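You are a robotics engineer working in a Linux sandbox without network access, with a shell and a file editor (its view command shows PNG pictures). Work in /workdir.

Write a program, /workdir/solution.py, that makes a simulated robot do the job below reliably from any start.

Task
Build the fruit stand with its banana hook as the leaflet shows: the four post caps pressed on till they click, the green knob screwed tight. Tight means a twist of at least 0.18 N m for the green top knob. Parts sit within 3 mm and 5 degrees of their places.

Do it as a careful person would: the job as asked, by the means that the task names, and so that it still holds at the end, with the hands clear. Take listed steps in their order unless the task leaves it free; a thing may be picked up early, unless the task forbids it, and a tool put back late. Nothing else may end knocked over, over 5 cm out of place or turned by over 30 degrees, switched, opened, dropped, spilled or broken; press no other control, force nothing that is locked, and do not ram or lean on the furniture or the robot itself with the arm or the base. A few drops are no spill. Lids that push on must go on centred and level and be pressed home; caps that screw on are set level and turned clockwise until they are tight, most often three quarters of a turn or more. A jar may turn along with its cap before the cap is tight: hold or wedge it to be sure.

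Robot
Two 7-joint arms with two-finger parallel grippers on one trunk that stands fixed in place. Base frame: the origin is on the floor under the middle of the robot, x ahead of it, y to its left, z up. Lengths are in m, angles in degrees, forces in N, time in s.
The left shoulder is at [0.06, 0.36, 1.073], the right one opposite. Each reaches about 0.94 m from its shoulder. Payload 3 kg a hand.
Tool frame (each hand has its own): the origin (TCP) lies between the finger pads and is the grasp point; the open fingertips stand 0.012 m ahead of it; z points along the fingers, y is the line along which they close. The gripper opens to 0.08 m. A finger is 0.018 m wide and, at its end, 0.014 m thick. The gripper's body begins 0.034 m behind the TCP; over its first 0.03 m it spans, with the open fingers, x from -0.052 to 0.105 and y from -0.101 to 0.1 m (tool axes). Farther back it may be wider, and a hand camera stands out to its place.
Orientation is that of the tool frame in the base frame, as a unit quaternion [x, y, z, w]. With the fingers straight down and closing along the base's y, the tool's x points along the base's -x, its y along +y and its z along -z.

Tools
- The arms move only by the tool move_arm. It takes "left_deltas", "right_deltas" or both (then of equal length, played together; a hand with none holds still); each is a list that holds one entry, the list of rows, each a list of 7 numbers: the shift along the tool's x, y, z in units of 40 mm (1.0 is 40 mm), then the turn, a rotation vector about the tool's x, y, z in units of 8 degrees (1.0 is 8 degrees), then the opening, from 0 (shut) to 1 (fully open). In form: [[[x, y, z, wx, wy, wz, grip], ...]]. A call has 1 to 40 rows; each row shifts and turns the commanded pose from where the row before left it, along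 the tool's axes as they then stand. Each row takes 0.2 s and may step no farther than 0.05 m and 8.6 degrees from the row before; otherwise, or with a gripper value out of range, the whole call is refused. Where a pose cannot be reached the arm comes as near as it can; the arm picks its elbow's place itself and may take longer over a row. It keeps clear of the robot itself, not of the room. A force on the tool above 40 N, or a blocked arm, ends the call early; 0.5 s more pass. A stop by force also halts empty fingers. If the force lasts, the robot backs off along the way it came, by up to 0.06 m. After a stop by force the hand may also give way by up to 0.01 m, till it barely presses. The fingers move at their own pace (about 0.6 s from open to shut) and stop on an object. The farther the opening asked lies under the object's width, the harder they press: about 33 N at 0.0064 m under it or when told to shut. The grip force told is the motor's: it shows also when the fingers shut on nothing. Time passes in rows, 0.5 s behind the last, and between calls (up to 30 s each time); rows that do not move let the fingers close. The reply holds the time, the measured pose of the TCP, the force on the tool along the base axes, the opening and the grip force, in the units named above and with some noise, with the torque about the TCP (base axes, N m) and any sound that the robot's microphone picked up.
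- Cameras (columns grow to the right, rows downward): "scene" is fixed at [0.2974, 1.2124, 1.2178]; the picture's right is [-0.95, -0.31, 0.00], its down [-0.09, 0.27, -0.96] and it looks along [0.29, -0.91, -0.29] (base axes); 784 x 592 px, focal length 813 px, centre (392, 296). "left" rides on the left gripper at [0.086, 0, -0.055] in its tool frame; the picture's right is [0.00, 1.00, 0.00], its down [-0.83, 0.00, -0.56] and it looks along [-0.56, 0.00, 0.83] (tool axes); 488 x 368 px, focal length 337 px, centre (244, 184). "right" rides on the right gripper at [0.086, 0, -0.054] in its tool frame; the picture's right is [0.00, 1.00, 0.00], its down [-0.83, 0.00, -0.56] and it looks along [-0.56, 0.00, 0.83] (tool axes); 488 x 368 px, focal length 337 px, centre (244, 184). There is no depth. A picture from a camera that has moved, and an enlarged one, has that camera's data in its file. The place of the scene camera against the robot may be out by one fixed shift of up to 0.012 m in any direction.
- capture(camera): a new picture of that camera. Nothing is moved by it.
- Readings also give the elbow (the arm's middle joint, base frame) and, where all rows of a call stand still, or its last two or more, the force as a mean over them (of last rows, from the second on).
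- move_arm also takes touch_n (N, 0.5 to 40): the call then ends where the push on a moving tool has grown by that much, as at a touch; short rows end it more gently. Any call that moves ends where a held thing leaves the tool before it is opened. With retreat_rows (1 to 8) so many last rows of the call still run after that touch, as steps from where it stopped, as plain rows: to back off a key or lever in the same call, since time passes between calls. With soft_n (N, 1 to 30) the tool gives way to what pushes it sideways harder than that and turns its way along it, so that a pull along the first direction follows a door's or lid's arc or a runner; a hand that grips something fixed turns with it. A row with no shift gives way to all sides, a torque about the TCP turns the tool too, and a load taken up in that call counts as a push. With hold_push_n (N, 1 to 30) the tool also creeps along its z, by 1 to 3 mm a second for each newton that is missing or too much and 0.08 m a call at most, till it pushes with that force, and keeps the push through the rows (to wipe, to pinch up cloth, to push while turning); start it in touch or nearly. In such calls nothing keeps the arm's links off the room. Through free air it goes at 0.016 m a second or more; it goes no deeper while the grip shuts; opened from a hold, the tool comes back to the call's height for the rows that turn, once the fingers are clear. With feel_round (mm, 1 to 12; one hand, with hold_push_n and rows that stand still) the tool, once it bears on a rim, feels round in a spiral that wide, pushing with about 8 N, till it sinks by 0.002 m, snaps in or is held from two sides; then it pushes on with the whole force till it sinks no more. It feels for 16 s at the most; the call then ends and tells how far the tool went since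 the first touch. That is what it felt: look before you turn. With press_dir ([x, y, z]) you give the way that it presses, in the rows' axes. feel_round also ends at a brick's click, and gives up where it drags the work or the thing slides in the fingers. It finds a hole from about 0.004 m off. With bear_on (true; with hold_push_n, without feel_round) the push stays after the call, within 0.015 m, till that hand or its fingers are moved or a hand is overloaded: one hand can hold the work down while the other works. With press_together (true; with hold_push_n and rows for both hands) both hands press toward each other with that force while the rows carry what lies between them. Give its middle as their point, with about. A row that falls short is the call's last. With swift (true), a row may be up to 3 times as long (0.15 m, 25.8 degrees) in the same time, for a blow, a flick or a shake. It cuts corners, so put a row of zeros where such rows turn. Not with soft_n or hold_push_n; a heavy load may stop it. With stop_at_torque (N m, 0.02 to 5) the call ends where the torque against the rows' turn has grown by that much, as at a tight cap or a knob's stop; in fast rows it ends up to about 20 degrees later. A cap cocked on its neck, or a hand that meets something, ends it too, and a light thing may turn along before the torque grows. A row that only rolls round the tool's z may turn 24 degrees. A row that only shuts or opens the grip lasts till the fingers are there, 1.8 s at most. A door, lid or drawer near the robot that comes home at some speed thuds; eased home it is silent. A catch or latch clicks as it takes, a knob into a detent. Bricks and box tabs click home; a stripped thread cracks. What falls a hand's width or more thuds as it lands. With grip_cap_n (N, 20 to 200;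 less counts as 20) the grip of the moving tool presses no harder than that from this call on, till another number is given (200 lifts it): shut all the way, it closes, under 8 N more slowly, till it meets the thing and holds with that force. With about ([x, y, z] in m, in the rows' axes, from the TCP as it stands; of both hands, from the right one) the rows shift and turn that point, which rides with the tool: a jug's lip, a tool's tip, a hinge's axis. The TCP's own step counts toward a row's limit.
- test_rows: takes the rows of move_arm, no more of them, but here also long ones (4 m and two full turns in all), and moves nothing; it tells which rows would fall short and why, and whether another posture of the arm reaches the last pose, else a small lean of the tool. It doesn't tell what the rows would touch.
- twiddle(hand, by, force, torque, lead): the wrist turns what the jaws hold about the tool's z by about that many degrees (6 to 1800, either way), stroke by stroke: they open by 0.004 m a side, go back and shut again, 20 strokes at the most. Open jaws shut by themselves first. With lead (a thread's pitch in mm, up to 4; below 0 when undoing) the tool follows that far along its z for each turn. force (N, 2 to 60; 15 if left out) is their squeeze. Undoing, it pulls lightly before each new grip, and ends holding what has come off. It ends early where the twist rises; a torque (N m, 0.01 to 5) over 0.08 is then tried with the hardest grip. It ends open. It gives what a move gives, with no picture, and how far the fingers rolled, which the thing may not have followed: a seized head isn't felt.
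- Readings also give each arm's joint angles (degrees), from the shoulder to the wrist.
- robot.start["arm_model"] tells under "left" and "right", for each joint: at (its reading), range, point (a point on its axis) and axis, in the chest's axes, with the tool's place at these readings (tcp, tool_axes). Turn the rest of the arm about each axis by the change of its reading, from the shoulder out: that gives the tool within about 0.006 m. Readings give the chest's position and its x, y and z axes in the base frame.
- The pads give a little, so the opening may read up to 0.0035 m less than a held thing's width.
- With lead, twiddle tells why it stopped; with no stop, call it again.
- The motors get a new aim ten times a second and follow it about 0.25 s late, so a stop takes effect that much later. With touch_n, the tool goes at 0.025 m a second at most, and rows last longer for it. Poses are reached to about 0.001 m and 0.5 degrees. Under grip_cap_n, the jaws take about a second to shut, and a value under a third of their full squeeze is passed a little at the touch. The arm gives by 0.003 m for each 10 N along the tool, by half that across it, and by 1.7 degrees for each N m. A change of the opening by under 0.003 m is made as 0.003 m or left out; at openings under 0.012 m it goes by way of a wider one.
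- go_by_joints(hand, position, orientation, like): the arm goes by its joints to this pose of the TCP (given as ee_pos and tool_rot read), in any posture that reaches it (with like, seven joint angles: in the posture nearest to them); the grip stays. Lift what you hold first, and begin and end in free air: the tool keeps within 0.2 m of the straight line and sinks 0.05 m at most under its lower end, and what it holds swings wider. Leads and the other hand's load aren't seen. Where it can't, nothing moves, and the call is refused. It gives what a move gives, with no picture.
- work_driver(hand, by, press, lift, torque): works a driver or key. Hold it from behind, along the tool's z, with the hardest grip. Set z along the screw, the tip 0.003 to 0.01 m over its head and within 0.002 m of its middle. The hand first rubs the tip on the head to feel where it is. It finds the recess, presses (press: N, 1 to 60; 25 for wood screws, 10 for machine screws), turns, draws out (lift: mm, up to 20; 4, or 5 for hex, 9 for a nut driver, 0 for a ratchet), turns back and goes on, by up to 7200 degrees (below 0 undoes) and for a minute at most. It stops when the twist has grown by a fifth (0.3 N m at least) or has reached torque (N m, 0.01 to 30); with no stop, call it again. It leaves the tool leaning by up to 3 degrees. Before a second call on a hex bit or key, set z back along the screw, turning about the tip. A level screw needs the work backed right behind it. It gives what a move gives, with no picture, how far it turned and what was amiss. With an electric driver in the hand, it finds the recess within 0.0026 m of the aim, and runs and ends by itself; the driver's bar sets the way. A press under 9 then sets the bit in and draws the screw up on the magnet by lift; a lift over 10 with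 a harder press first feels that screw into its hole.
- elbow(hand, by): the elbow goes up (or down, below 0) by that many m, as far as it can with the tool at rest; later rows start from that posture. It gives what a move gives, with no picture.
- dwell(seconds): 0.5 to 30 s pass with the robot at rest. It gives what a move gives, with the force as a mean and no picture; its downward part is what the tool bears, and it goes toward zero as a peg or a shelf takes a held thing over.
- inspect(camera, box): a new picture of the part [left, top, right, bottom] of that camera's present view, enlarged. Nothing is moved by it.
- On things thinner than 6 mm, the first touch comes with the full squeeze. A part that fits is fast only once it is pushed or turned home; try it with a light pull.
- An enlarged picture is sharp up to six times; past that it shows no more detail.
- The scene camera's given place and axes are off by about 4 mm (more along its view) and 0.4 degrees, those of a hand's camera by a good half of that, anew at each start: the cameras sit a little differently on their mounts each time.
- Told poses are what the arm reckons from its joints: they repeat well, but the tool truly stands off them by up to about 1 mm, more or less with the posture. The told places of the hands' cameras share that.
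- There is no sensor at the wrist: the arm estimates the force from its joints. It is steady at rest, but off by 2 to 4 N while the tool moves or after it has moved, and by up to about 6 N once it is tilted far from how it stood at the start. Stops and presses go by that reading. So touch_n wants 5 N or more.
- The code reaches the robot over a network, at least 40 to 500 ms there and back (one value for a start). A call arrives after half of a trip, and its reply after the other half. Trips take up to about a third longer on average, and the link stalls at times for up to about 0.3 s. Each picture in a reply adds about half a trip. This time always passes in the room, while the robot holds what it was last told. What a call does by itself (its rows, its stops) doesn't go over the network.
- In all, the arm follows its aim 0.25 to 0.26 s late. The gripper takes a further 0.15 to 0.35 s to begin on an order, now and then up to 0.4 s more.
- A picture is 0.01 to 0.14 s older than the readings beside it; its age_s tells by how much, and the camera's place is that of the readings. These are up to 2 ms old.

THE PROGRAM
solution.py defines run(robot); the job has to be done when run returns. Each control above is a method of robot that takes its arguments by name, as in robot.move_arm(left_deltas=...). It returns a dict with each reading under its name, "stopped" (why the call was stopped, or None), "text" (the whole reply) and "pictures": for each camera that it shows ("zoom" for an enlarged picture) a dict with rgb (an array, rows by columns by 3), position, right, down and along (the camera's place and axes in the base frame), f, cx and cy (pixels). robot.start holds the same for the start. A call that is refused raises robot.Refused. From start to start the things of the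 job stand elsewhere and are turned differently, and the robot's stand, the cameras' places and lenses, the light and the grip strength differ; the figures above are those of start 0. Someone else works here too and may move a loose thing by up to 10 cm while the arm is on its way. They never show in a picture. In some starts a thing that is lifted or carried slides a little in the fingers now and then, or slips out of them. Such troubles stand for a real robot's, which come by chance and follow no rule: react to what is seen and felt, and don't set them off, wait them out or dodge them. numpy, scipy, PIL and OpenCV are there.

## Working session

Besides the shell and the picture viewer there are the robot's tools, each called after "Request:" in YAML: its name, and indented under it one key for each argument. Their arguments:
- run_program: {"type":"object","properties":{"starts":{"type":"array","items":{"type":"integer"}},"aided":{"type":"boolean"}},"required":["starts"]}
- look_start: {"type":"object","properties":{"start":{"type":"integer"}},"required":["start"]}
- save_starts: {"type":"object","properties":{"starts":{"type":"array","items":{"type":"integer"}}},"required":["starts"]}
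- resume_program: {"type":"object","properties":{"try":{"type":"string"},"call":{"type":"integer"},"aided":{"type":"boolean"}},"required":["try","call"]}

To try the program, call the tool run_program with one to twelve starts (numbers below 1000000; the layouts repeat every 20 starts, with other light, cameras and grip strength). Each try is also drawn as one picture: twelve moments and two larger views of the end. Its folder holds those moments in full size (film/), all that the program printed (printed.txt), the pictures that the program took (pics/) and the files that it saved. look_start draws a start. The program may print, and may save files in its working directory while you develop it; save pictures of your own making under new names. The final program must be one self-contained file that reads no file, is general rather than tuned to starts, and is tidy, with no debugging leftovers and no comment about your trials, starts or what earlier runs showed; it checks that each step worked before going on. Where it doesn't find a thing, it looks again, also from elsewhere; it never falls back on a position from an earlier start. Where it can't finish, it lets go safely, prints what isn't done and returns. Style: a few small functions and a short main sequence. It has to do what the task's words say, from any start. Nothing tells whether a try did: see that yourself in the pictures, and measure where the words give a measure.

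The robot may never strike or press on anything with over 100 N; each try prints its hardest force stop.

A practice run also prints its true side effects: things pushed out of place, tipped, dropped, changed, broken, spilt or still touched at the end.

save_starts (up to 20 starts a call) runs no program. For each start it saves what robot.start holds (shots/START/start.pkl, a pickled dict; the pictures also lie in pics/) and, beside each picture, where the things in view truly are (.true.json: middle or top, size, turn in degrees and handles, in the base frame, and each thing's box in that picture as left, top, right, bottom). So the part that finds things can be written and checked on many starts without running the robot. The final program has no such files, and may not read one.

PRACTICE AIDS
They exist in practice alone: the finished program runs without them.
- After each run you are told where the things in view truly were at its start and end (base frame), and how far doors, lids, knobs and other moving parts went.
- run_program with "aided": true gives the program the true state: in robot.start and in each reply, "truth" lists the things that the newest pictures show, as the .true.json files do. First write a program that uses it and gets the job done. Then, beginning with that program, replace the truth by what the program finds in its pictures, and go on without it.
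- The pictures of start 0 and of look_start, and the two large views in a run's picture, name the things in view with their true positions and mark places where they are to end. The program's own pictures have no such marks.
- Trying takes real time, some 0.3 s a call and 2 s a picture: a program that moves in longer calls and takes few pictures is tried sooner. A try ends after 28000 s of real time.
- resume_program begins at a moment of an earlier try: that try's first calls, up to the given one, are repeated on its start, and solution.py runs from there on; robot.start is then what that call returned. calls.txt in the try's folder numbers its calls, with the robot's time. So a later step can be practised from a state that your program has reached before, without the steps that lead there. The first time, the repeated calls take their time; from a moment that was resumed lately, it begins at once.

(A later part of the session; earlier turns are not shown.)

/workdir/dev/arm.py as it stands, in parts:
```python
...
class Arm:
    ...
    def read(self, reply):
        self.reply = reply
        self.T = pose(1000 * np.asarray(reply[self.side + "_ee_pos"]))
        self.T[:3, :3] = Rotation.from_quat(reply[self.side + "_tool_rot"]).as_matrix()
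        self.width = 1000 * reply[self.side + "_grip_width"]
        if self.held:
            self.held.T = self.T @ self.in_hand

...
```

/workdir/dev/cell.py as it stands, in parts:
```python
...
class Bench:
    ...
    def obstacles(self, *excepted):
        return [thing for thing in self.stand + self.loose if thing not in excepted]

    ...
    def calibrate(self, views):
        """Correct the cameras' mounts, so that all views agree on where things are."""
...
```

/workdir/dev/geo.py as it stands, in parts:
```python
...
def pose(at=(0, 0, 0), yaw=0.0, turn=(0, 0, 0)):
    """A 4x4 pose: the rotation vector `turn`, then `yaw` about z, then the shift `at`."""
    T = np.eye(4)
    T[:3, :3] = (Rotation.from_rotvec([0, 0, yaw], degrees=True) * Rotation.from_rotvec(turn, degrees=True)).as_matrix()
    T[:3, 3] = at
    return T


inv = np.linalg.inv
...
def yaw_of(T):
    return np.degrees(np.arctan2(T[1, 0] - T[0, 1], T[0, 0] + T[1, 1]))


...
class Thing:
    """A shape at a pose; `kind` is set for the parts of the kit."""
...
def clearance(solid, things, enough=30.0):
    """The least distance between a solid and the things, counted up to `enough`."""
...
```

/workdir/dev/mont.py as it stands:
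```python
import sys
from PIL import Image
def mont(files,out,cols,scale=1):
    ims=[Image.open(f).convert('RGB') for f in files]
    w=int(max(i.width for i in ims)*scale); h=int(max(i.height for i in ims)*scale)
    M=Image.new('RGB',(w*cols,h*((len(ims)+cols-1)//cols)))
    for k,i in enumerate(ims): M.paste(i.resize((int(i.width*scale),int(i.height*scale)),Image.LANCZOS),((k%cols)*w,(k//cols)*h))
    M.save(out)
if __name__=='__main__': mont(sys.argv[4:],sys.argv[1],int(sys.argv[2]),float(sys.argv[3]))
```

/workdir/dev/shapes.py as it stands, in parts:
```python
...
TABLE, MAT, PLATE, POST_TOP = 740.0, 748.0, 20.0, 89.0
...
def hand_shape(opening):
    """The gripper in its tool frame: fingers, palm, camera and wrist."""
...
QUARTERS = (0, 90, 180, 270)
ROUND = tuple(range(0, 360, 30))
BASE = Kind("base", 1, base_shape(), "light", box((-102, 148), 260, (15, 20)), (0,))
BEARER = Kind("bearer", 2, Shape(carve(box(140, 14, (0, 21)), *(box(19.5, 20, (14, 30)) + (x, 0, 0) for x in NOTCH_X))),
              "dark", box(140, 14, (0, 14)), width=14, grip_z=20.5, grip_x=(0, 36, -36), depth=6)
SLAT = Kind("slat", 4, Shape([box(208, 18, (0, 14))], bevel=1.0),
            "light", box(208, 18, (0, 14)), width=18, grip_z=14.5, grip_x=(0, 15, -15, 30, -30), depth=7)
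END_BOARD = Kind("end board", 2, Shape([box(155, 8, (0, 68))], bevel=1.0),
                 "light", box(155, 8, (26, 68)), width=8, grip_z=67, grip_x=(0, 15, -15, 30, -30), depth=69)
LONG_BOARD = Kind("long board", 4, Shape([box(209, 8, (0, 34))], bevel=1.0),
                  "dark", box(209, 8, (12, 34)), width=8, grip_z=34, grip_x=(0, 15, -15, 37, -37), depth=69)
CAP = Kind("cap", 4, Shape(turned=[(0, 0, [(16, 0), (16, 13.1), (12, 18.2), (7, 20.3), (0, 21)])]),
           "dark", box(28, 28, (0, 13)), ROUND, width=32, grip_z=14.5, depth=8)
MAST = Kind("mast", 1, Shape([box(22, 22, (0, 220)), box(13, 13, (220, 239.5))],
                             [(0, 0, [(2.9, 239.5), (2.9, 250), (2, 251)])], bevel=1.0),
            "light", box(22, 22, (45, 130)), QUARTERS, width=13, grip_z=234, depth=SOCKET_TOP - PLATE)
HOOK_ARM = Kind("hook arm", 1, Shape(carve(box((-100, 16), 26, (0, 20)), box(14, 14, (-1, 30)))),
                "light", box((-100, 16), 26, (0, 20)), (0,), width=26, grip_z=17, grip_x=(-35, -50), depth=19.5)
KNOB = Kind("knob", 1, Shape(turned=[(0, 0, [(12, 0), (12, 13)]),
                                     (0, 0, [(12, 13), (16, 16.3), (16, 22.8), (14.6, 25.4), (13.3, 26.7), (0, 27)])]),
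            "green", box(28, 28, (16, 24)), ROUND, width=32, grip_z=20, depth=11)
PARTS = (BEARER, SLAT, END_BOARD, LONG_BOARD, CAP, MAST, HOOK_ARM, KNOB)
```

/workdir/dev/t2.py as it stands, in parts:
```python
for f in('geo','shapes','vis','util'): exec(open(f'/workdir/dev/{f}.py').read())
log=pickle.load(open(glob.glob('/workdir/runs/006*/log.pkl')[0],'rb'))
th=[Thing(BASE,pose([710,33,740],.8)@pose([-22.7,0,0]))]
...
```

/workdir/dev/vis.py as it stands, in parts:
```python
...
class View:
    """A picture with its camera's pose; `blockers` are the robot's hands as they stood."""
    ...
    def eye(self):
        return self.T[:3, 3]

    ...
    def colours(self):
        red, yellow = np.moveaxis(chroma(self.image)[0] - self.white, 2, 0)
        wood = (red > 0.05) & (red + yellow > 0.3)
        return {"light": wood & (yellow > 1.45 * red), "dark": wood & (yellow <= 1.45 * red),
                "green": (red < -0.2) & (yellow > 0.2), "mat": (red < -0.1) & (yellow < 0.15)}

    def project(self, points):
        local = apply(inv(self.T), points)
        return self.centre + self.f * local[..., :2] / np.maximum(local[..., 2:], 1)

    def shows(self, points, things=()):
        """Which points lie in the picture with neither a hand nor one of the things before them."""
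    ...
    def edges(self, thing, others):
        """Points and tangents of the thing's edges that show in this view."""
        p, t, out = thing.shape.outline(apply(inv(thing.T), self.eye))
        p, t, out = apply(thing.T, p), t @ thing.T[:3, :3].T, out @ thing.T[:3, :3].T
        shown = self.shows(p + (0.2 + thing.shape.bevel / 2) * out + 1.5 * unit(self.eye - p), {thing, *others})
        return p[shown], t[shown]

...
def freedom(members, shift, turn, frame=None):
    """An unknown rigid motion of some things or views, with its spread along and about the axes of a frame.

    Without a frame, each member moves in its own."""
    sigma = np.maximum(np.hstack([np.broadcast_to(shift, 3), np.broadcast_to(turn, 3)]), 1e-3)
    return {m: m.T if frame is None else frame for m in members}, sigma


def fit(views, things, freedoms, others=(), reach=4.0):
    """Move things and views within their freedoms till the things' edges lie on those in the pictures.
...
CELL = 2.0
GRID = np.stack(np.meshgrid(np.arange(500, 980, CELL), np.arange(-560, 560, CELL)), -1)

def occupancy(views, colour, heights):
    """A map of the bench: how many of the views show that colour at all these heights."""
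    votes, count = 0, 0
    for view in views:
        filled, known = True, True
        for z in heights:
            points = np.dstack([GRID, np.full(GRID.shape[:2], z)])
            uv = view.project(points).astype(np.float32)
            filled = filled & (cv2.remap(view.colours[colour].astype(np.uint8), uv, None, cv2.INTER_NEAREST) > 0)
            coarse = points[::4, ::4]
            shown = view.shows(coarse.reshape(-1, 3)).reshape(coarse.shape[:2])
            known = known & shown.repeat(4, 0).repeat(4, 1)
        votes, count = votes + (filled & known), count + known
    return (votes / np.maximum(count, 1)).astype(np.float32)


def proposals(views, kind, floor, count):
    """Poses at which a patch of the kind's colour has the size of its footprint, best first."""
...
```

View /workdir/start0/pics/000_scene.png

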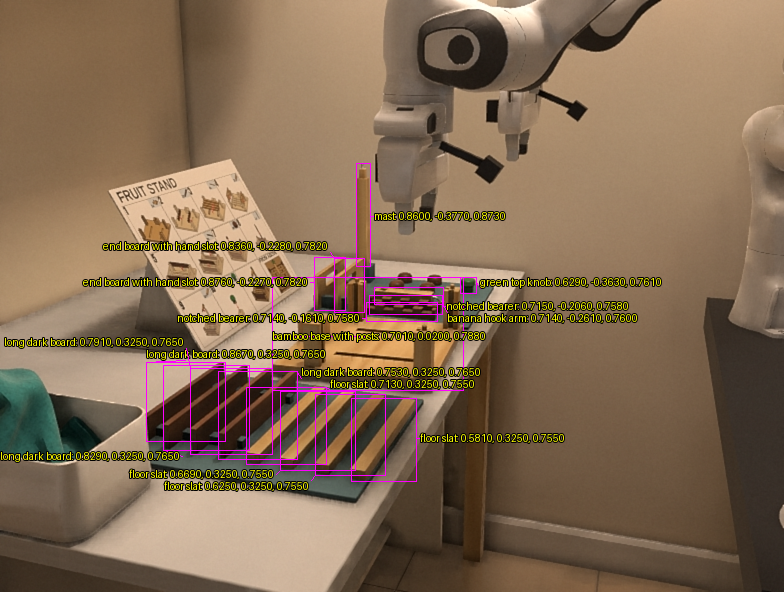

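```bash
cd /workdir; ls runs/007_start19 runs/007_start19/pics runs/006_start16 pics; cat runs/007_start19/trace.txt; cat runs/007_start19/printed.txt; nproc; python3 -c "
import json;d=json.load(open('shots/0/pics/000_scene.true.json'));print(json.dumps(d)[:3000])"
```

```text
pics:
all_left.png
all_right.png
all_scene.png
leaf.png
m.png
v0.png
v1.png
v2.png
v3.png
v4.png
v5.png
v6.png
v7.png

runs/006_start16:
calls.txt
film
film.png
log.pkl
pics
printed.txt
solution.py

runs/007_start19:
calls.txt
film
film.png
log.pkl
pics
printed.txt
solution.py
trace.txt

runs/007_start19/pics:
000_left.json
000_left.png
000_right.json
000_right.png
000_scene.json
000_scene.png
004_left.json
004_left.png
006_left.json
006_left.png
009_left.json
009_left.png
013_right.json
013_right.png
015_right.json
015_right.png
018_right.json
018_right.png
022_left.json
022_left.png
024_left.json
024_left.png
027_left.json
027_left.png
031_right.json
031_right.png
033_right.json
033_right.png
036_right.json
036_right.png
1 move_arm right {'right_deltas': 12} [0.4597, -0.2719, 1.0712] F [1.2, 1.0, -0.3] w 0.08 [23.1, -33.0, -15.0, 155.0, 11.0, 41.9, -52.9] 
2 move_arm left {'left_deltas': 6} [0.5723, 0.2976, 1.065] F [-1.9, 0.4, 1.1] w 0.08 [2.2, -4.9, 4.6, 125.3, 0.5, 59.7, 6.7] 
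4 move_arm left {'left_deltas': 14} [0.7581, 0.4074, 1.0667] F [-1.4, -0.6, 0.9] w 0.08 [-8.0, 28.1, 5.3, 79.9, -2.5, 72.2, -92.6] 
6 move_arm left {'left_deltas': 12} [0.6084, 0.1094, 1.0477] F [-0.3, -0.4, 0.9] w 0.08 [13.6, 10.6, 11.6, 108.6, -2.6, 60.8, -18.5] 
8 move_arm left {'left_deltas': 9} [0.4571, 0.2711, 1.0709] F [-0.4, -0.6, 0.6] w 0.08 [11.5, -32.3, -3.4, 154.9, 20.7, 43.6, -60.0] 
9 move_arm right {'right_deltas': 12} [0.5729, -0.3003, 1.0657] F [0.4, -0.4, 0.5] w 0.08 [8.3, -5.0, -1.6, 125.3, -0.2, 59.6, 6.6] 
11 move_arm right {'right_deltas': 14} [0.7598, -0.4074, 1.0643] F [0.1, 0.4, -1.0] w 0.08 [-3.7, 28.6, -0.2, 79.3, 0.1, 72.5, -93.6] 
13 move_arm right {'right_deltas': 12} [0.6082, -0.111, 1.0498] F [0.5, -0.6, 0.5] w 0.08 [18.4, 10.2, 6.5, 108.7, -1.5, 60.8, -19.9] 
15 move_arm right {'right_deltas': 9} [0.4595, -0.2714, 1.0708] F [2.0, -0.9, 1.3] w 0.08 [17.1, -32.1, -9.0, 154.7, 16.4, 42.9, -56.4] 
16 move_arm left {'left_deltas': 13} [0.5069, 0.3011, 1.1166] F [-0.3, -0.3, 0.3] w 0.08 [-7.8, -19.1, 14.0, 131.6, 4.7, 67.3, 3.8] 
18 move_arm left {'left_deltas': 14} [0.7307, 0.4427, 1.1164] F [-0.5, -0.1, 1.1] w 0.08 [-12.7, 22.2, 7.0, 81.7, -2.7, 76.2, -95.4] 
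20 move_arm left {'left_deltas': 13} [0.5537, 0.1371, 1.0993] F [-1.1, -0.3, 1.1] w 0.08 [5.3, -2.4, 18.7, 117.0, 0.9, 65.1, -21.5] 
22 move_arm left {'left_deltas': 7} [0.458, 0.275, 1.0697] F [-0.5, -1.4, -0.5] w 0.08 [7.8, -32.0, -0.3, 154.9, 23.3, 44.0, -62.4] 
23 move_arm right {'right_deltas': 13} [0.5105, -0.3051, 1.1166] F [0.3, -1.6, 0.0] w 0.08 [-1.4, -18.3, 7.6, 131.4, 2.6, 66.7, 5.0] 
25 move_arm right {'right_deltas': 14} [0.7356, -0.4395, 1.1164] F [-0.1, -1.5, 1.0] w 0.08 [-7.7, 23.3, 1.2, 79.7, -0.4, 77.3, -96.7] 
27 move_arm right {'right_deltas': 13} [0.5607, -0.1355, 1.0988] F [1.0, -1.2, 1.1] w 0.08 [11.4, -1.2, 12.8, 115.8, 0.0, 65.0, -20.7] 
29 move_arm right {'right_deltas': 7} [0.4634, -0.2744, 1.0729] F [0.5, -1.0, 1.5] w 0.08 [12.0, -31.1, -4.5, 153.6, 19.8, 44.2, -59.8] 
50.05174946784973
[0.09 0.11] [ 82.13  -0.84 -54.32] [ 0.02 -0.02  0.12]
[0.1  0.12] [ 89.15   3.9  -52.35] [-0.31  0.08  0.05]
base [787.4  20.9 740. ] -6.0
bearer [ 704.7 -210.   747.3] -0.1
bearer [ 704.8 -164.9  747.4] 0.0
slat [580.4 325.5 748.6] 90.1
slat [624.3 325.5 748.5] 90.1
slat [668.2 325.4 749. ] 90.0
slat [712.3 325.7 748.7] 90.1
end board [ 825.  -235.1  747.4] 90.0
end board [ 857.8 -236.6  743.8] 99.9
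long board [752.7 325.7 748.4] 90.1
long board [790.5 325.7 748.2] 90.1
long board [828.6 325.7 748.1] 90.1
long board [867.  325.9 747.6] 90.0
cap [ 692.4 -400.1  745.6] -0.6
cap [ 692.2 -335.4  746.7] 0.2
cap [ 757.6 -400.2  746.2] 0.4
cap [ 757.7 -335.4  746.5] 0.0
mast [ 845.1 -385.2  746.2] 88.3
hook arm [ 722.8 -265.   747.1] -0.0
knob [ 614.5 -364.8  745.8] 0.1
2
{"time_s": 0.0, "things": [{"name": "bamboo base with posts", "centre": [0.701, 0.02, 0.788], "size": [0.26, 0.25, 0.097], "yaw": -87.0, "tilt": 0, "foot_top_z": [0.74, 0.837], "box": [272, 277, 463, 390]}, {"name": "long dark board", "centre": [0.867, 0.325, 0.765], "size": [0.209, 0.008, 0.034], "yaw": -90.0, "tilt": 0, "foot_top_z": [0.748, 0.782], "box": [146, 362, 225, 441]}, {"name": "floor slat", "centre": [0.713, 0.325, 0.755], "size": [0.208, 0.018, 0.014], "yaw": -90.0, "tilt": 0, "foot_top_z": [0.748, 0.762], "box": [246, 387, 326, 464]}, {"name": "long dark board", "centre": [0.829, 0.325, 0.765], "size": [0.209, 0.008, 0.034], "yaw": -90.0, "tilt": 0, "foot_top_z": [0.748, 0.782], "box": [163, 365, 249, 450]}, {"name": "floor slat", "centre": [0.669, 0.325, 0.755], "size": [0.208, 0.018, 0.014], "yaw": -90.0, "tilt": 0, "foot_top_z": [0.748, 0.762], "box": [280, 391, 355, 470]}, {"name": "long dark board", "centre": [0.791, 0.325, 0.765], "size": [0.209, 0.008, 0.034], "yaw": -90.0, "tilt": 0, "foot_top_z": [0.748, 0.782], "box": [190, 368, 272, 454]}, {"name": "floor slat", "centre": [0.625, 0.325, 0.755], "size": [0.208, 0.018, 0.014], "yaw": -90.0, "tilt": 0, "foot_top_z": [0.748, 0.762], "box": [315, 394, 385, 475]}, {"name": "long dark board", "centre": [0.753, 0.325, 0.765], "size": [0.209, 0.008, 0.034], "yaw": -90.0, "tilt": 0, "foot_top_z": [0.748, 0.782], "box": [218, 371, 297, 459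]}, {"name": "floor slat", "centre": [0.581, 0.325, 0.755], "size": [0.208, 0.018, 0.014], "yaw": -90.0, "tilt": 0, "foot_top_z": [0.748, 0.762], "box": [351, 398, 416, 481]}, {"name": "end board with hand slot", "centre": [0.876, -0.227, 0.782], "size": [0.155, 0.008, 0.068], "yaw": -89.0, "tilt": 0, "foot_top_z": [0.748, 0.816], "box": [314, 257, 345, 310]}, {"name": "notched bearer", "centre": [0.714, -0.161, 0.758], "size": [0.014, 0.14, 0.021], "yaw": -89.0, "tilt": 0, "foot_top_z": [0.748, 0.769], "box": [366, 302, 437, 321]}, {"name": "end board with hand slot", "centre": [0.836, -0.228, 0.782], "size": [0.155, 0.008, 0.068], "yaw": -89.0, "tilt": 0, "foot_top_z": [0.748, 0.816], "box": [334, 258, 364, 312]}, {"name": "notched bearer", "centre": [0.715, -0.206, 0.758], "size": [0.014, 0.14, 0.021], "yaw": -89.0, "tilt": 0, "foot_top_z": [0.748, 0.769], "box": [369, 295, 442, 314]}, {"name": "mast", "centre": [0.86, -0.377, 0.873], "size": [0.022, 0.022, 0.251], "yaw": -89.0, "tilt": 0, "foot_top_z": [0.748, 0.999], "box": [356, 163, 370, 266]}, {"name": "banana hook arm", "centre": [0.714, -0.261, 0.76], "size": [0.026, 0.156, 0.024], "yaw": -89.0, "tilt": 0, "foot_top_z": [0.748, 0.772], "box": [374, 287, 443, 304]}, {"name": "green top knob", "centre": [0.629, -0.363, 0.761], "size": [0.032, 0.032, 0.027], "yaw": -89.0, "tilt": 0, "foot_top_z": [0.748, 0.775], "box": [460, 277, 476, 293]}]}
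```

```bash
cd /workdir; python3 dev/mont.py pics/m.png 3 1.2 runs/007_start19/pics/00[469]_left.png runs/007_start19/pics/01[358]_right.png
```

```text
(no output)
```

View /workdir/pics/m.png

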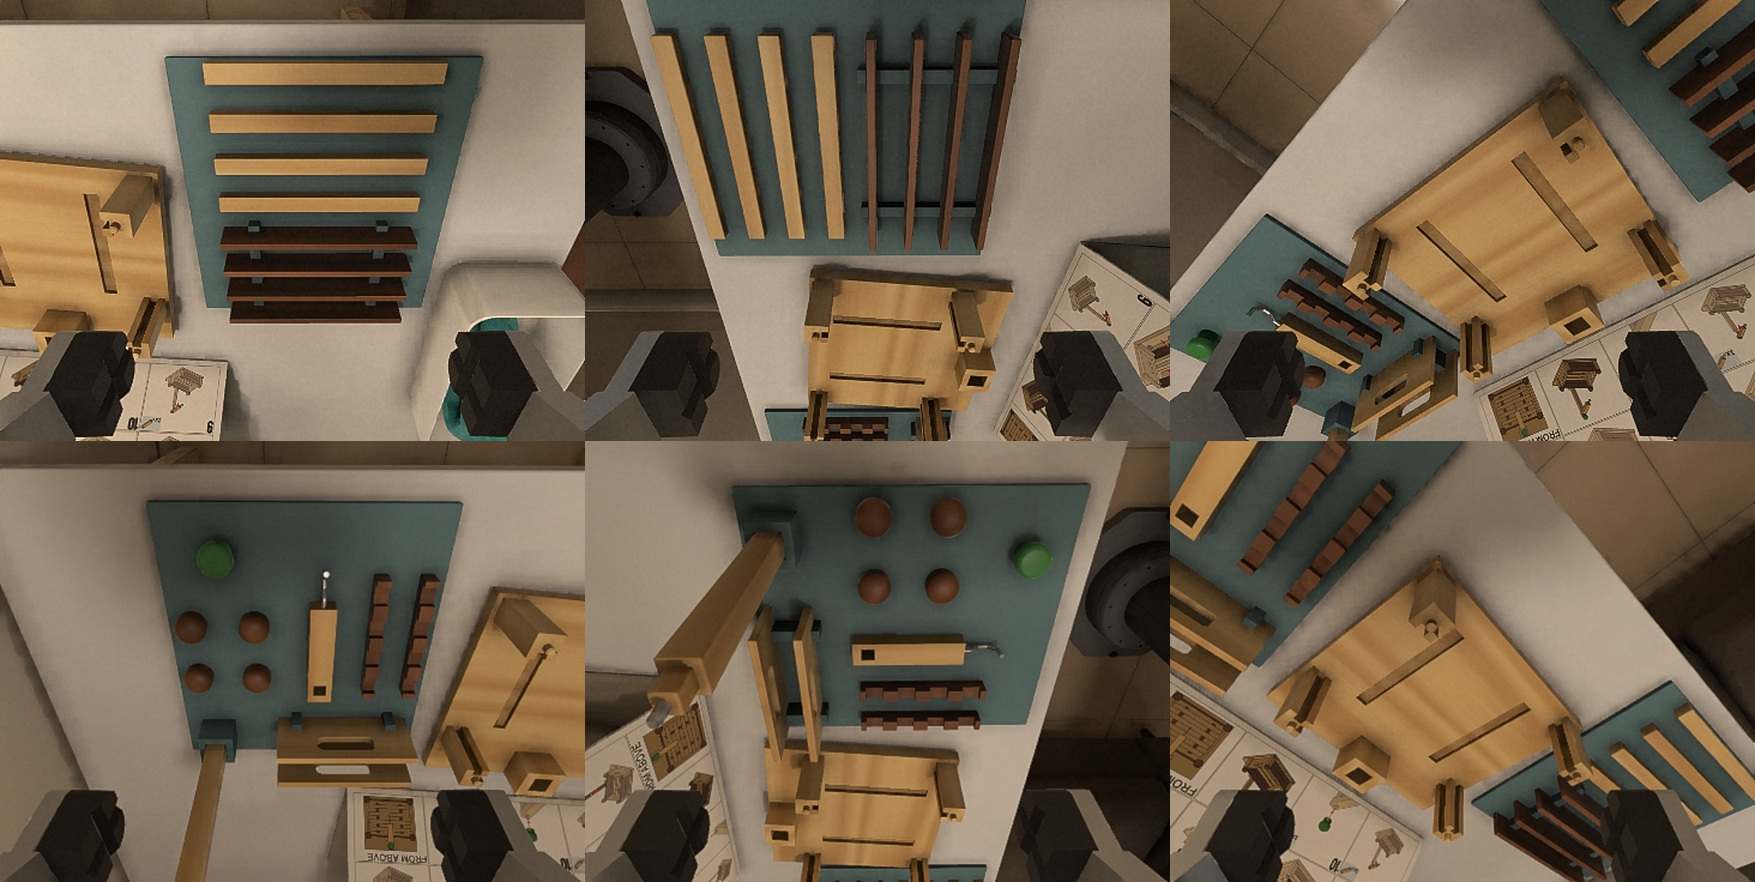

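View /workdir/pics/leaf.png

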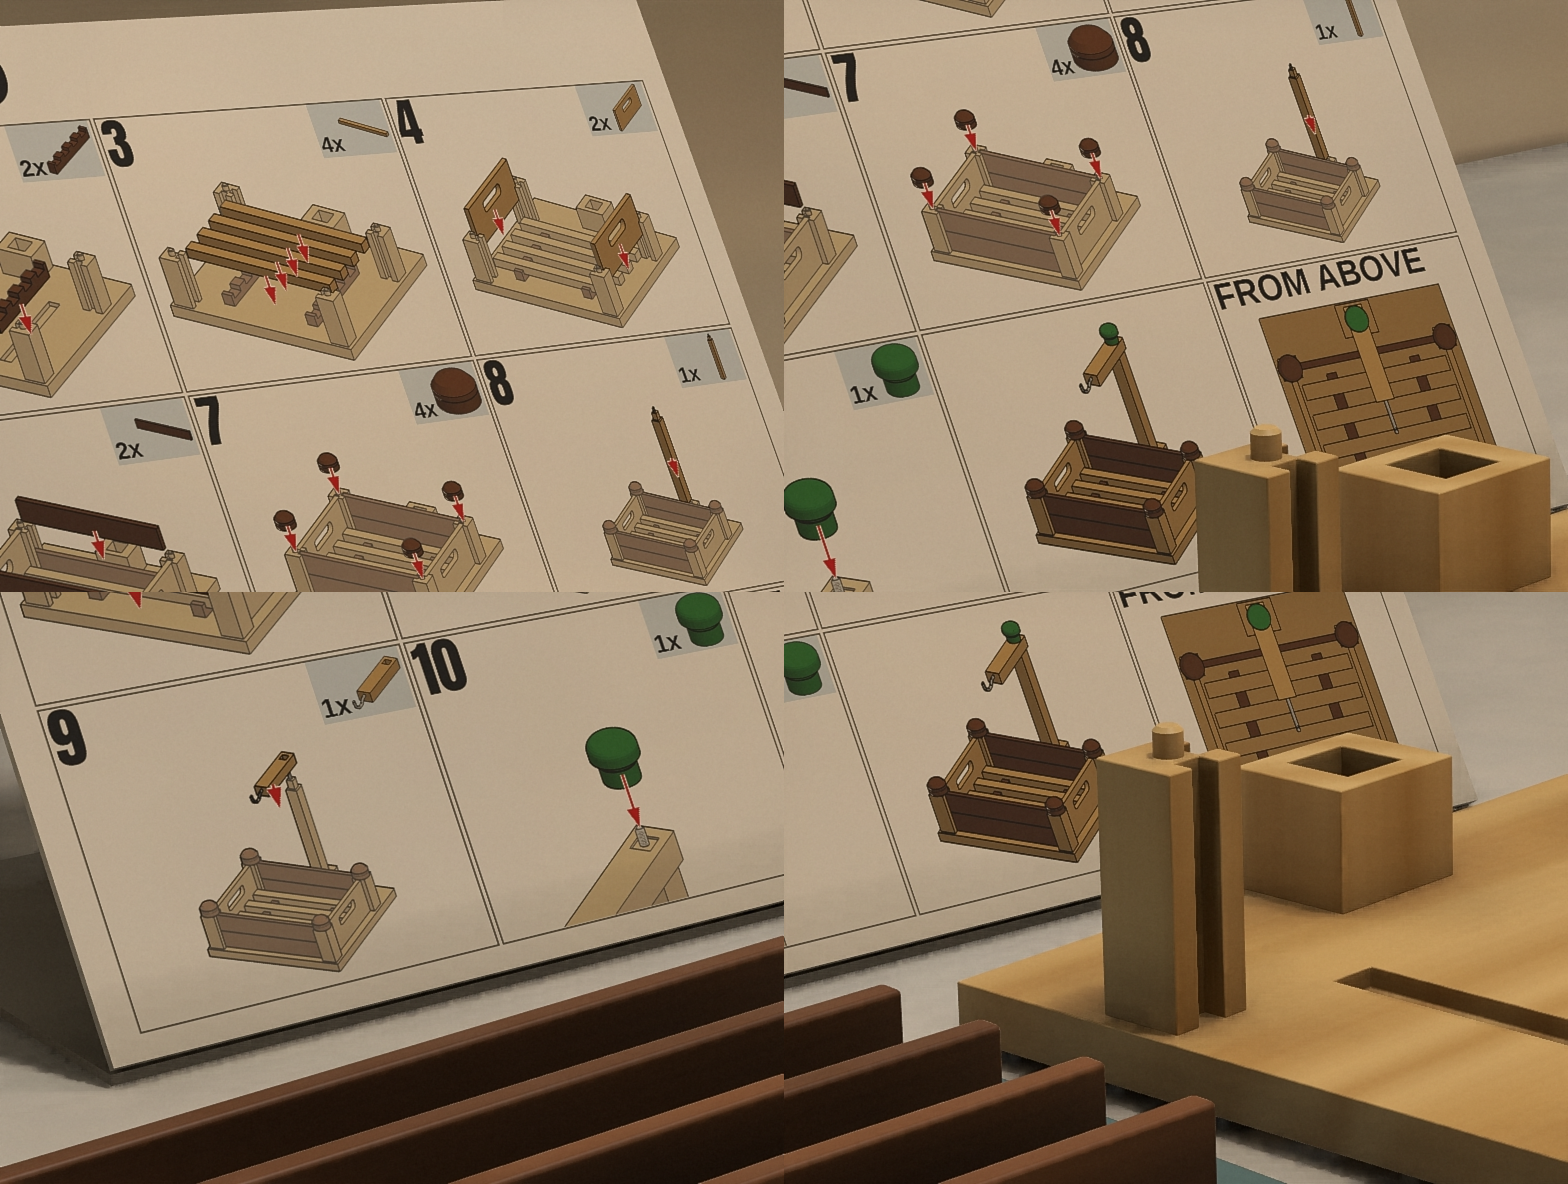

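```bash
cd /workdir; cat > dev/lib.py <<'EOF'
"""offline helpers: from lib import *"""
import pickle,glob,json,sys,os,time
from PIL import Image
_d=os.path.dirname(os.path.abspath(__file__))
for _f in 'geo shapes vis arm cell steps'.split():
    if os.path.exists(f'{_d}/{_f}.py'): exec(compile(open(f'{_d}/{_f}.py').read(),f'{_d}/{_f}.py','exec'))
np.set_printoptions(precision=2,suppress=True,linewidth=200)
KINDS={k.name:k for k in (BASE,*PARTS)}
def thing(name,T): return Thing(KINDS[name].shape,T,KINDS[name])
class Run:
    def __init__(s,pat):
        s.dir=sorted(glob.glob(f'/workdir/runs/{pat}*'))[-1]
        s.meta,s.log=pickle.load(open(s.dir+'/log.pkl','rb'))[:2]
        s.files=sorted((f for f in glob.glob(s.dir+'/pics/*.png') if not os.path.basename(f).startswith('000')),key=lambda f:int(os.path.basename(f).split('_')[0]))
    def view(s,i,T=None):
        m=s.meta[i]; rgb=np.array(Image.open(s.files[i]).convert('RGB'))
        v=View(dict(rgb=rgb,f=m['f'],cx=m['centre'][0]+.5,cy=m['centre'][1]+.5),m['T'] if T is None else T,m['white'],[Thing(hand_shape(round(w)),H) for H,w in m['hands']])
        v.rgb=rgb;v.id=i;return v
    def show(s,k,scale=1.6,before=False):
        L=s.log[k]; th=[thing(n,b if before else T) for n,T,b,r in L['things']]; ot=[thing(n,T) for n,T in L['others'] if n in KINDS]
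        return [draw(s.view(i,None if before else T),th,ot,scale) for i,T in L['views']]
def draw(view,things,others=(),scale=2,col=(255,0,255)):
    im=cv2.resize(view.rgb.astype(np.uint8),None,fx=scale,fy=scale,interpolation=cv2.INTER_CUBIC)
    for th in things:
        p,t=view.edges(th,[*things,*others])
        for u in view.project(p): cv2.circle(im,tuple(int(a) for a in np.round(((u+.5)*scale-.5)*16)),18,col if th.kind is BASE else (0,255,255),-1,cv2.LINE_AA,4)
    return im
def sheet(ims,cols,name='/workdir/pics/m.png'):
    h=max(i.shape[0] for i in ims);w=max(i.shape[1] for i in ims)
    M=np.zeros((h*((len(ims)+cols-1)//cols),w*cols,3),np.uint8)
    for k,i in enumerate(ims): M[(k//cols)*h:(k//cols)*h+i.shape[0],(k%cols)*w:(k%cols)*w+i.shape[1]]=i
    Image.fromarray(M).save(name)
EOF
cat > dev/t6.py <<'EOF'
from lib import *
r=Run('007'); V=[r.view(i) for i in range(6)]
L=r.log[1]; known=[thing(n,T) for n,T,b,s in L['things'] if n!='end board']
for n,T,b,s in L['things']: print(n,T[:3,3],round(yaw_of(T),1),round(s,2))
ims=[]
for kind in (END_BOARD,LONG_BOARD,CAP,MAST):
    low,high=kind.footprint
    ch=occupancy(V,kind.colour,747+np.linspace(low[2]+1,high[2]-1,3))
    ims.append(cv2.resize(np.dstack([ch]*3)*255,None,fx=2,fy=2).astype(np.uint8))
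    print(kind.name,[(T[:2,3],round(yaw_of(T))) for T in proposals(V,kind,747,kind.count+3)])
sheet(ims,4)
EOF
cd dev; time python3 t6.py
```

```text
base [763.74  23.25 740.  ] -5.9 0.86
bearer [ 704.24 -209.87  747.39] 0.0 0.84
bearer [ 704.2  -164.93  747.65] 0.1 0.82
slat [667.28 323.56 749.25] 90.1 0.59
slat [579.5  323.74 749.32] 90.2 0.53
slat [623.45 323.49 749.64] 90.1 0.58
slat [710.76 325.78 749.65] 90.1 0.65
end board [ 824.24 -234.68  747.74] 90.0 0.87
long board [789.14 325.39 748.9 ] 90.2 0.79
long board [827.2  325.41 748.35] 90.2 0.81
long board [751.12 325.21 748.88] 90.2 0.76
cap [ 757.04 -334.87  746.8 ] -0.2 0.97
cap [ 692.2  -399.97  746.4 ] -0.1 0.93
cap [ 757.29 -400.08  746.8 ] -0.2 0.97
cap [ 692.04 -334.91  746.75] 0.4 0.97
mast [ 844.98 -384.4   745.54] 88.3 0.7
hook arm [ 764.46 -264.93  747.11] 0.0 0.8
knob [ 614.47 -364.93  747.01] 0.2 0.93
end board [(array([ 828., -238.]), 90), (array([ 506., -188.]), 90), (array([678., 340.]), 93), (array([718., 358.]), 87), (array([568., 334.]), 87)]
long board [(array([794., 322.]), 90), (array([832., 324.]), 90), (array([752., 324.]), 90), (array([ 672., -214.]), 0), (array([ 674., -170.]), 0)]
cap [(array([ 760., -336.]), 0), (array([ 696., -402.]), 0), (array([ 760., -402.]), 0), (array([ 696., -336.]), 0), (array([840., 240.]), 0)]
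mast [(array([ 944., -416.]), 0), (array([ 514., -178.]), 165), (array([ 848., -388.]), 66), (array([ 940., -246.]), 105)]
real	0m3.689s
user	0m3.728s
sys	0m0.368s
```

View /workdir/pics/m.png

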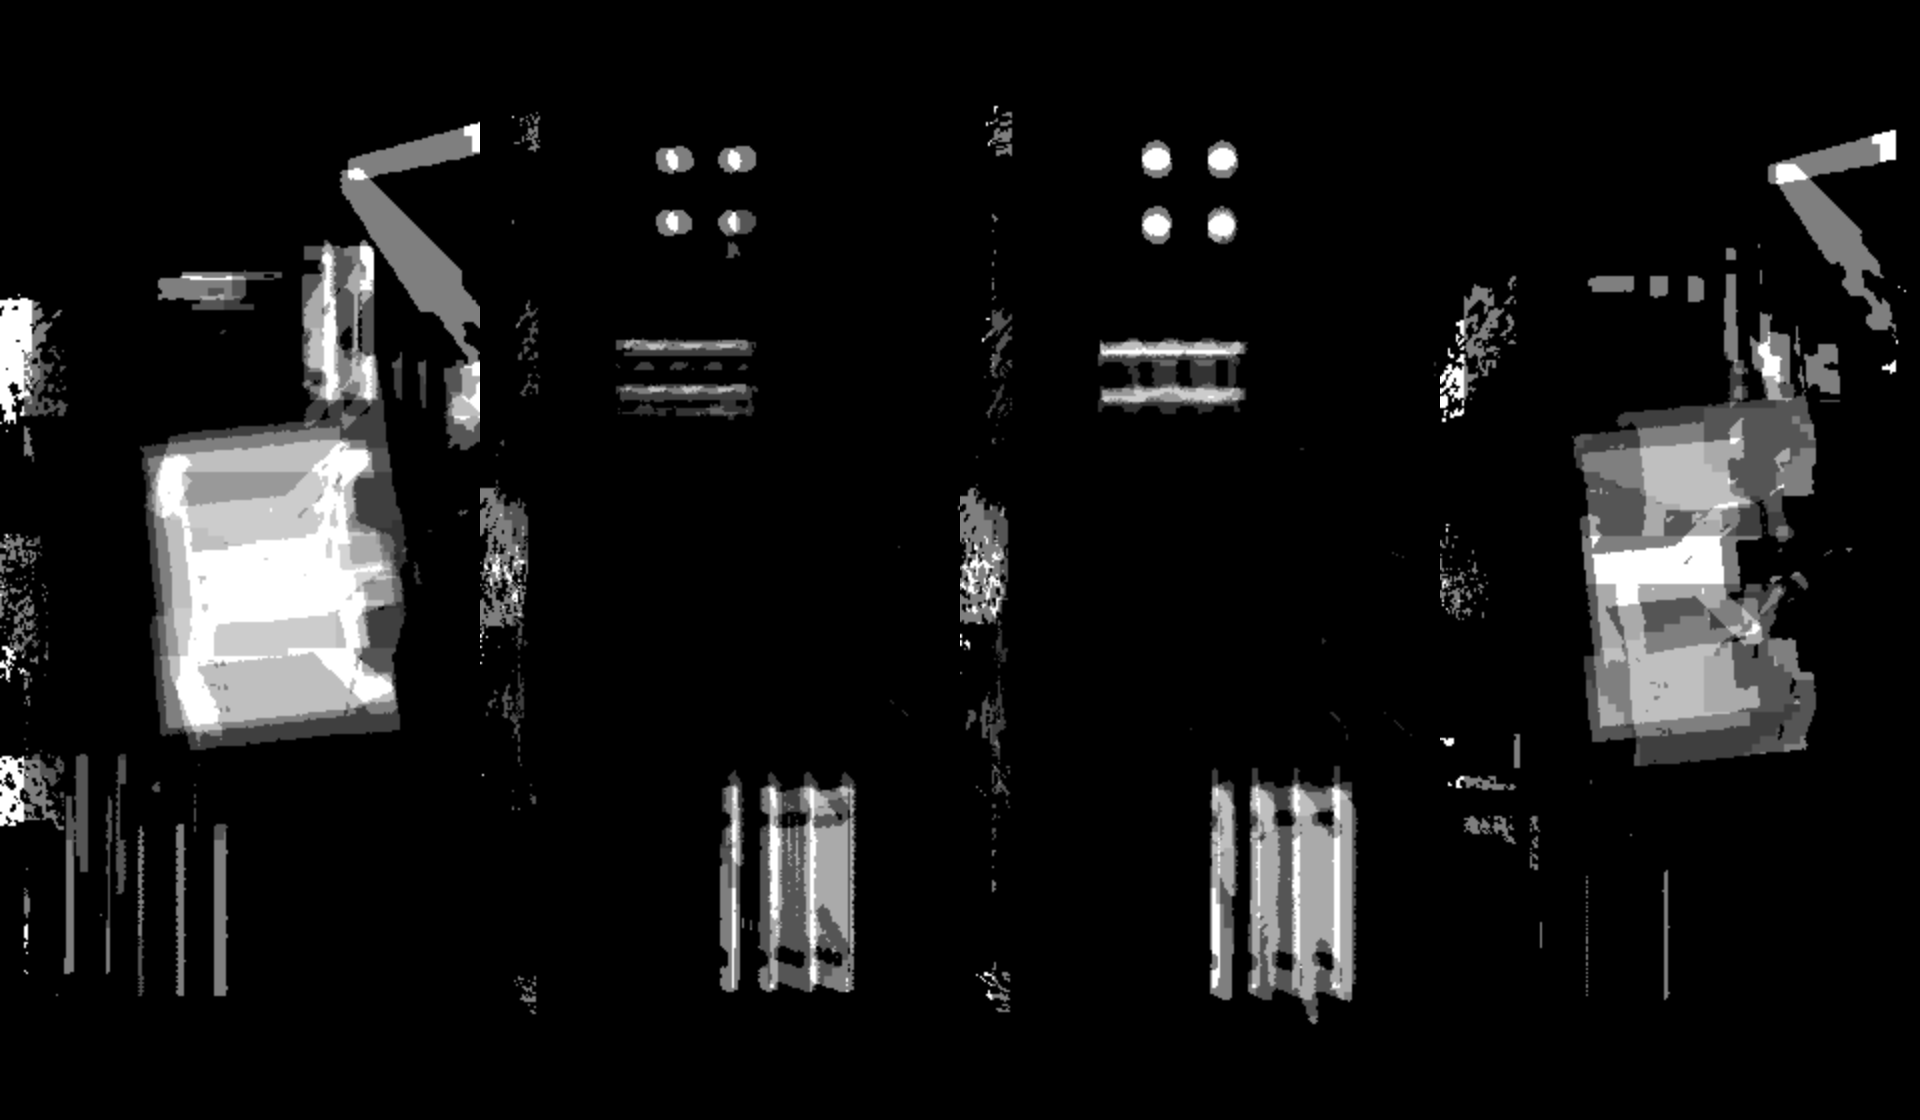

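```bash
cd /workdir/dev; python3 - <<'EOF'
s=open('vis.py').read()
a=s.index('def occupancy'); 
s=s[:a]+'''def occupancy(views, colour, heights, known):
    """A map of the bench: how surely the views show that colour at all these heights."""
    votes, count = 0, 0
    for view in views:
        filled, open_to_view = True, True
        for z in heights:
            points = np.dstack([GRID, np.full(GRID.shape[:2], z)])
            uv = view.project(points).astype(np.float32)
            filled = filled & (cv2.remap(view.colours[colour].astype(np.uint8), uv, None, cv2.INTER_NEAREST) > 0)
            coarse = points[2::4, 2::4]
            shown = view.shows(coarse.reshape(-1, 3), known).reshape(coarse.shape[:2])
            open_to_view = open_to_view & shown.repeat(4, 0).repeat(4, 1)
        votes, count = votes + (filled & open_to_view), count + open_to_view
    return (votes / (count + 0.2)).astype(np.float32) ** 2


def proposals(views, kind, floor, known):
    """Poses at which a patch of the kind's colour has the size of its footprint, best first."""
    low, high = kind.footprint
    chart = occupancy(views, kind.colour, floor + np.linspace(low[2] + 1, high[2] - 1, 3), known)
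    length, width = np.round((high - low)[:2] / CELL).astype(int) - 1 | 1
    size, middle = int(np.hypot(*chart.shape)), (np.array(chart.shape[::-1]) - 1) / 2
    best, best_yaw = np.zeros_like(chart), np.zeros_like(chart)
    for yaw in range(0, 180 if kind.turns != ROUND else 1, 3):
        A = cv2.getRotationMatrix2D(tuple(middle), yaw, 1) + np.array([[0, 0, size / 2 - middle[0]], [0, 0, size / 2 - middle[1]]])
        turned = cv2.warpAffine(chart, A, (size, size))
        sides, ends = cv2.blur(turned, (length, 3)), cv2.blur(turned, (3, width))
        around = [np.roll(band, way * (extent // 2 + 4), axis)
                  for band, extent, axis in ((sides, width, 0), (ends, length, 1)) for way in (1, -1)]
        score = cv2.blur(turned, (length, width)) - 0.5 * np.max(around, 0) - 0.5 * np.mean(around, 0)
        score = cv2.warpAffine(score, A, chart.shape[::-1], flags=cv2.WARP_INVERSE_MAP | cv2.INTER_LINEAR)
        best_yaw[score > best] = yaw
        best = np.maximum(best, score)
    while best.max() > 0.1:
        cell = np.unravel_index(best.argmax(), best.shape)
        T = pose((*GRID[cell], floor), best_yaw[cell])
        local = (GRID - GRID[cell]) @ T[:2, :2]
        best[np.all(abs(local) < (high - low)[:2] / 2 + 8, 2)] = 0
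        yield T @ pose(-kind.footprint.mean(0) * (1, 1, 0))


def best_fit(views, kind, guesses, known, spread=1.5):
    """The thing that fits the views best from one of the guessed poses, and how well it fits."""
    tries = []
    for T in guesses:
        thing, copies = Thing(kind.shape, T, kind), [copy.copy(view) for view in views]
        for reach in (6, 3):
            own = freedom([thing], (6, 6, 0 if kind is BASE else 2), (0, 0, 0 if kind.turns == ROUND else 6))
            share = fit(copies, [thing], [own, *(freedom([v], spread, 0.15) for v in copies)], known, reach)[thing]
        tries.append((thing, share))
    return max(tries, key=lambda pair: pair[1])


def find(views, kind, count, known):
    """Up to `count` things of this kind in the views, clear of the known things."""
    found, middle = [], pose(kind.footprint.mean(0))
    for T in itertools.islice(proposals(views, kind, TABLE if kind is BASE else MAT, known), count + 3):
        turns = {BASE: QUARTERS, HOOK_ARM: (0, 180), MAST: (0, 30, 60)}.get(kind, (0,))
        thing, share = best_fit(views, kind, [T @ middle @ pose(yaw=turn) @ inv(middle) for turn in turns], known + found)
        if share > 0.5 and clearance(thing, known + found) > -2:
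            found.append(thing)
        if len(found) == count:
            break
    return found
'''
open('vis.py','w').write(s)
EOF
cat > t6.py <<'EOF'
from lib import *
r=Run('007')
class B(Bench):
    def __init__(s): s.stand,s.loose=[],[]
class A:
    mount=np.eye(4)
for off in (0,6):
    V=[r.view(i+off) for i in range(6)]
    b=B(); views={A():V[:3],A():V[3:]}
    t=time.time()
    b.stand=find(V,BASE,1,[])
    for rnd in range(2):
      for kind in (KNOB,CAP,MAST,HOOK_ARM,BEARER,SLAT,END_BOARD,LONG_BOARD):
        n=kind.count-sum(t.kind is kind for t in b.loose)
        if n:
            f=find(V,kind,n,b.obstacles()); b.loose+=f
            print(kind.name,[(x.T[:3,3].round(1),round(yaw_of(x.T),1)) for x in f])
      b.calibrate(views)
    print(time.time()-t)
EOF
time python3 t6.py
```

```text
knob [(array([ 616.9, -365.4,  746.7]), np.float64(0.0))]
cap [(array([ 761.4, -335.8,  744.8]), np.float64(-0.0)), (array([ 696.1, -401.1,  744.1]), np.float64(0.0)), (array([ 761.2, -401.2,  745.2]), np.float64(-0.0)), (array([ 696.1, -335.7,  745.5]), np.float64(0.0))]
mast [(array([ 848.5, -384.9,  748.1]), np.float64(88.5))]
hook arm [(array([ 768.3, -266.3,  747.5]), np.float64(0.1))]
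bearer [(array([ 707.7, -164.9,  746.8]), np.float64(0.1)), (array([ 707.6, -210.2,  747.2]), np.float64(0.0))]
slat [(array([713.6, 328. , 747. ]), np.float64(90.0)), (array([669.1, 326.9, 746.7]), np.float64(90.0)), (array([581.1, 327.5, 747.5]), np.float64(90.1)), (array([625.2, 326. , 746.3]), np.float64(90.0))]
end board [(array([ 827.9, -235.4,  747.7]), np.float64(90.1)), (array([ 868. , -235.7,  747.4]), np.float64(90.0))]
long board [(array([792. , 327.7, 747.2]), np.float64(90.1)), (array([830.1, 326.5, 747.4]), np.float64(90.1)), (array([754. , 327.7, 747.1]), np.float64(90.1)), (array([866.9, 328.8, 748.2]), np.float64(90.1))]
10.778114318847656
knob [(array([ 614.6, -364.7,  746. ]), np.float64(0.0))]
cap [(array([ 693.3, -399.8,  744.3]), np.float64(-0.0)), (array([ 759. , -400.3,  744.6]), np.float64(0.0)), (array([ 759. , -335.5,  745.3]), np.float64(-0.0)), (array([ 693. , -335.2,  745.8]), np.float64(0.0))]
mast [(array([ 845.6, -383.8,  744.7]), np.float64(88.5))]
hook arm [(array([ 765.1, -265.2,  747.4]), np.float64(0.0))]
bearer [(array([ 705.1, -210.1,  746.8]), np.float64(0.0)), (array([ 705.4, -164.8,  746. ]), np.float64(0.1))]
slat [(array([668. , 324.2, 746.7]), np.float64(90.2)), (array([579.5, 325.5, 746.9]), np.float64(90.1)), (array([623.6, 324.3, 746.4]), np.float64(90.2)), (array([711.9, 325.6, 747.8]), np.float64(90.2))]
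end board [(array([ 825.1, -235.2,  746.8]), np.float64(90.1))]
long board [(array([751.3, 325.6, 747.3]), np.float64(90.2)), (array([789.8, 325.6, 747.8]), np.float64(90.2)), (array([828.1, 325.8, 747.9]), np.float64(90.1)), (array([866.9, 326.8, 747.5]), np.float64(90.1))]
end board [(array([ 864.7, -235.4,  747.2]), np.float64(90.0))]
12.62108063697815
real	0m23.967s
user	0m32.398s
sys	0m1.120s
```

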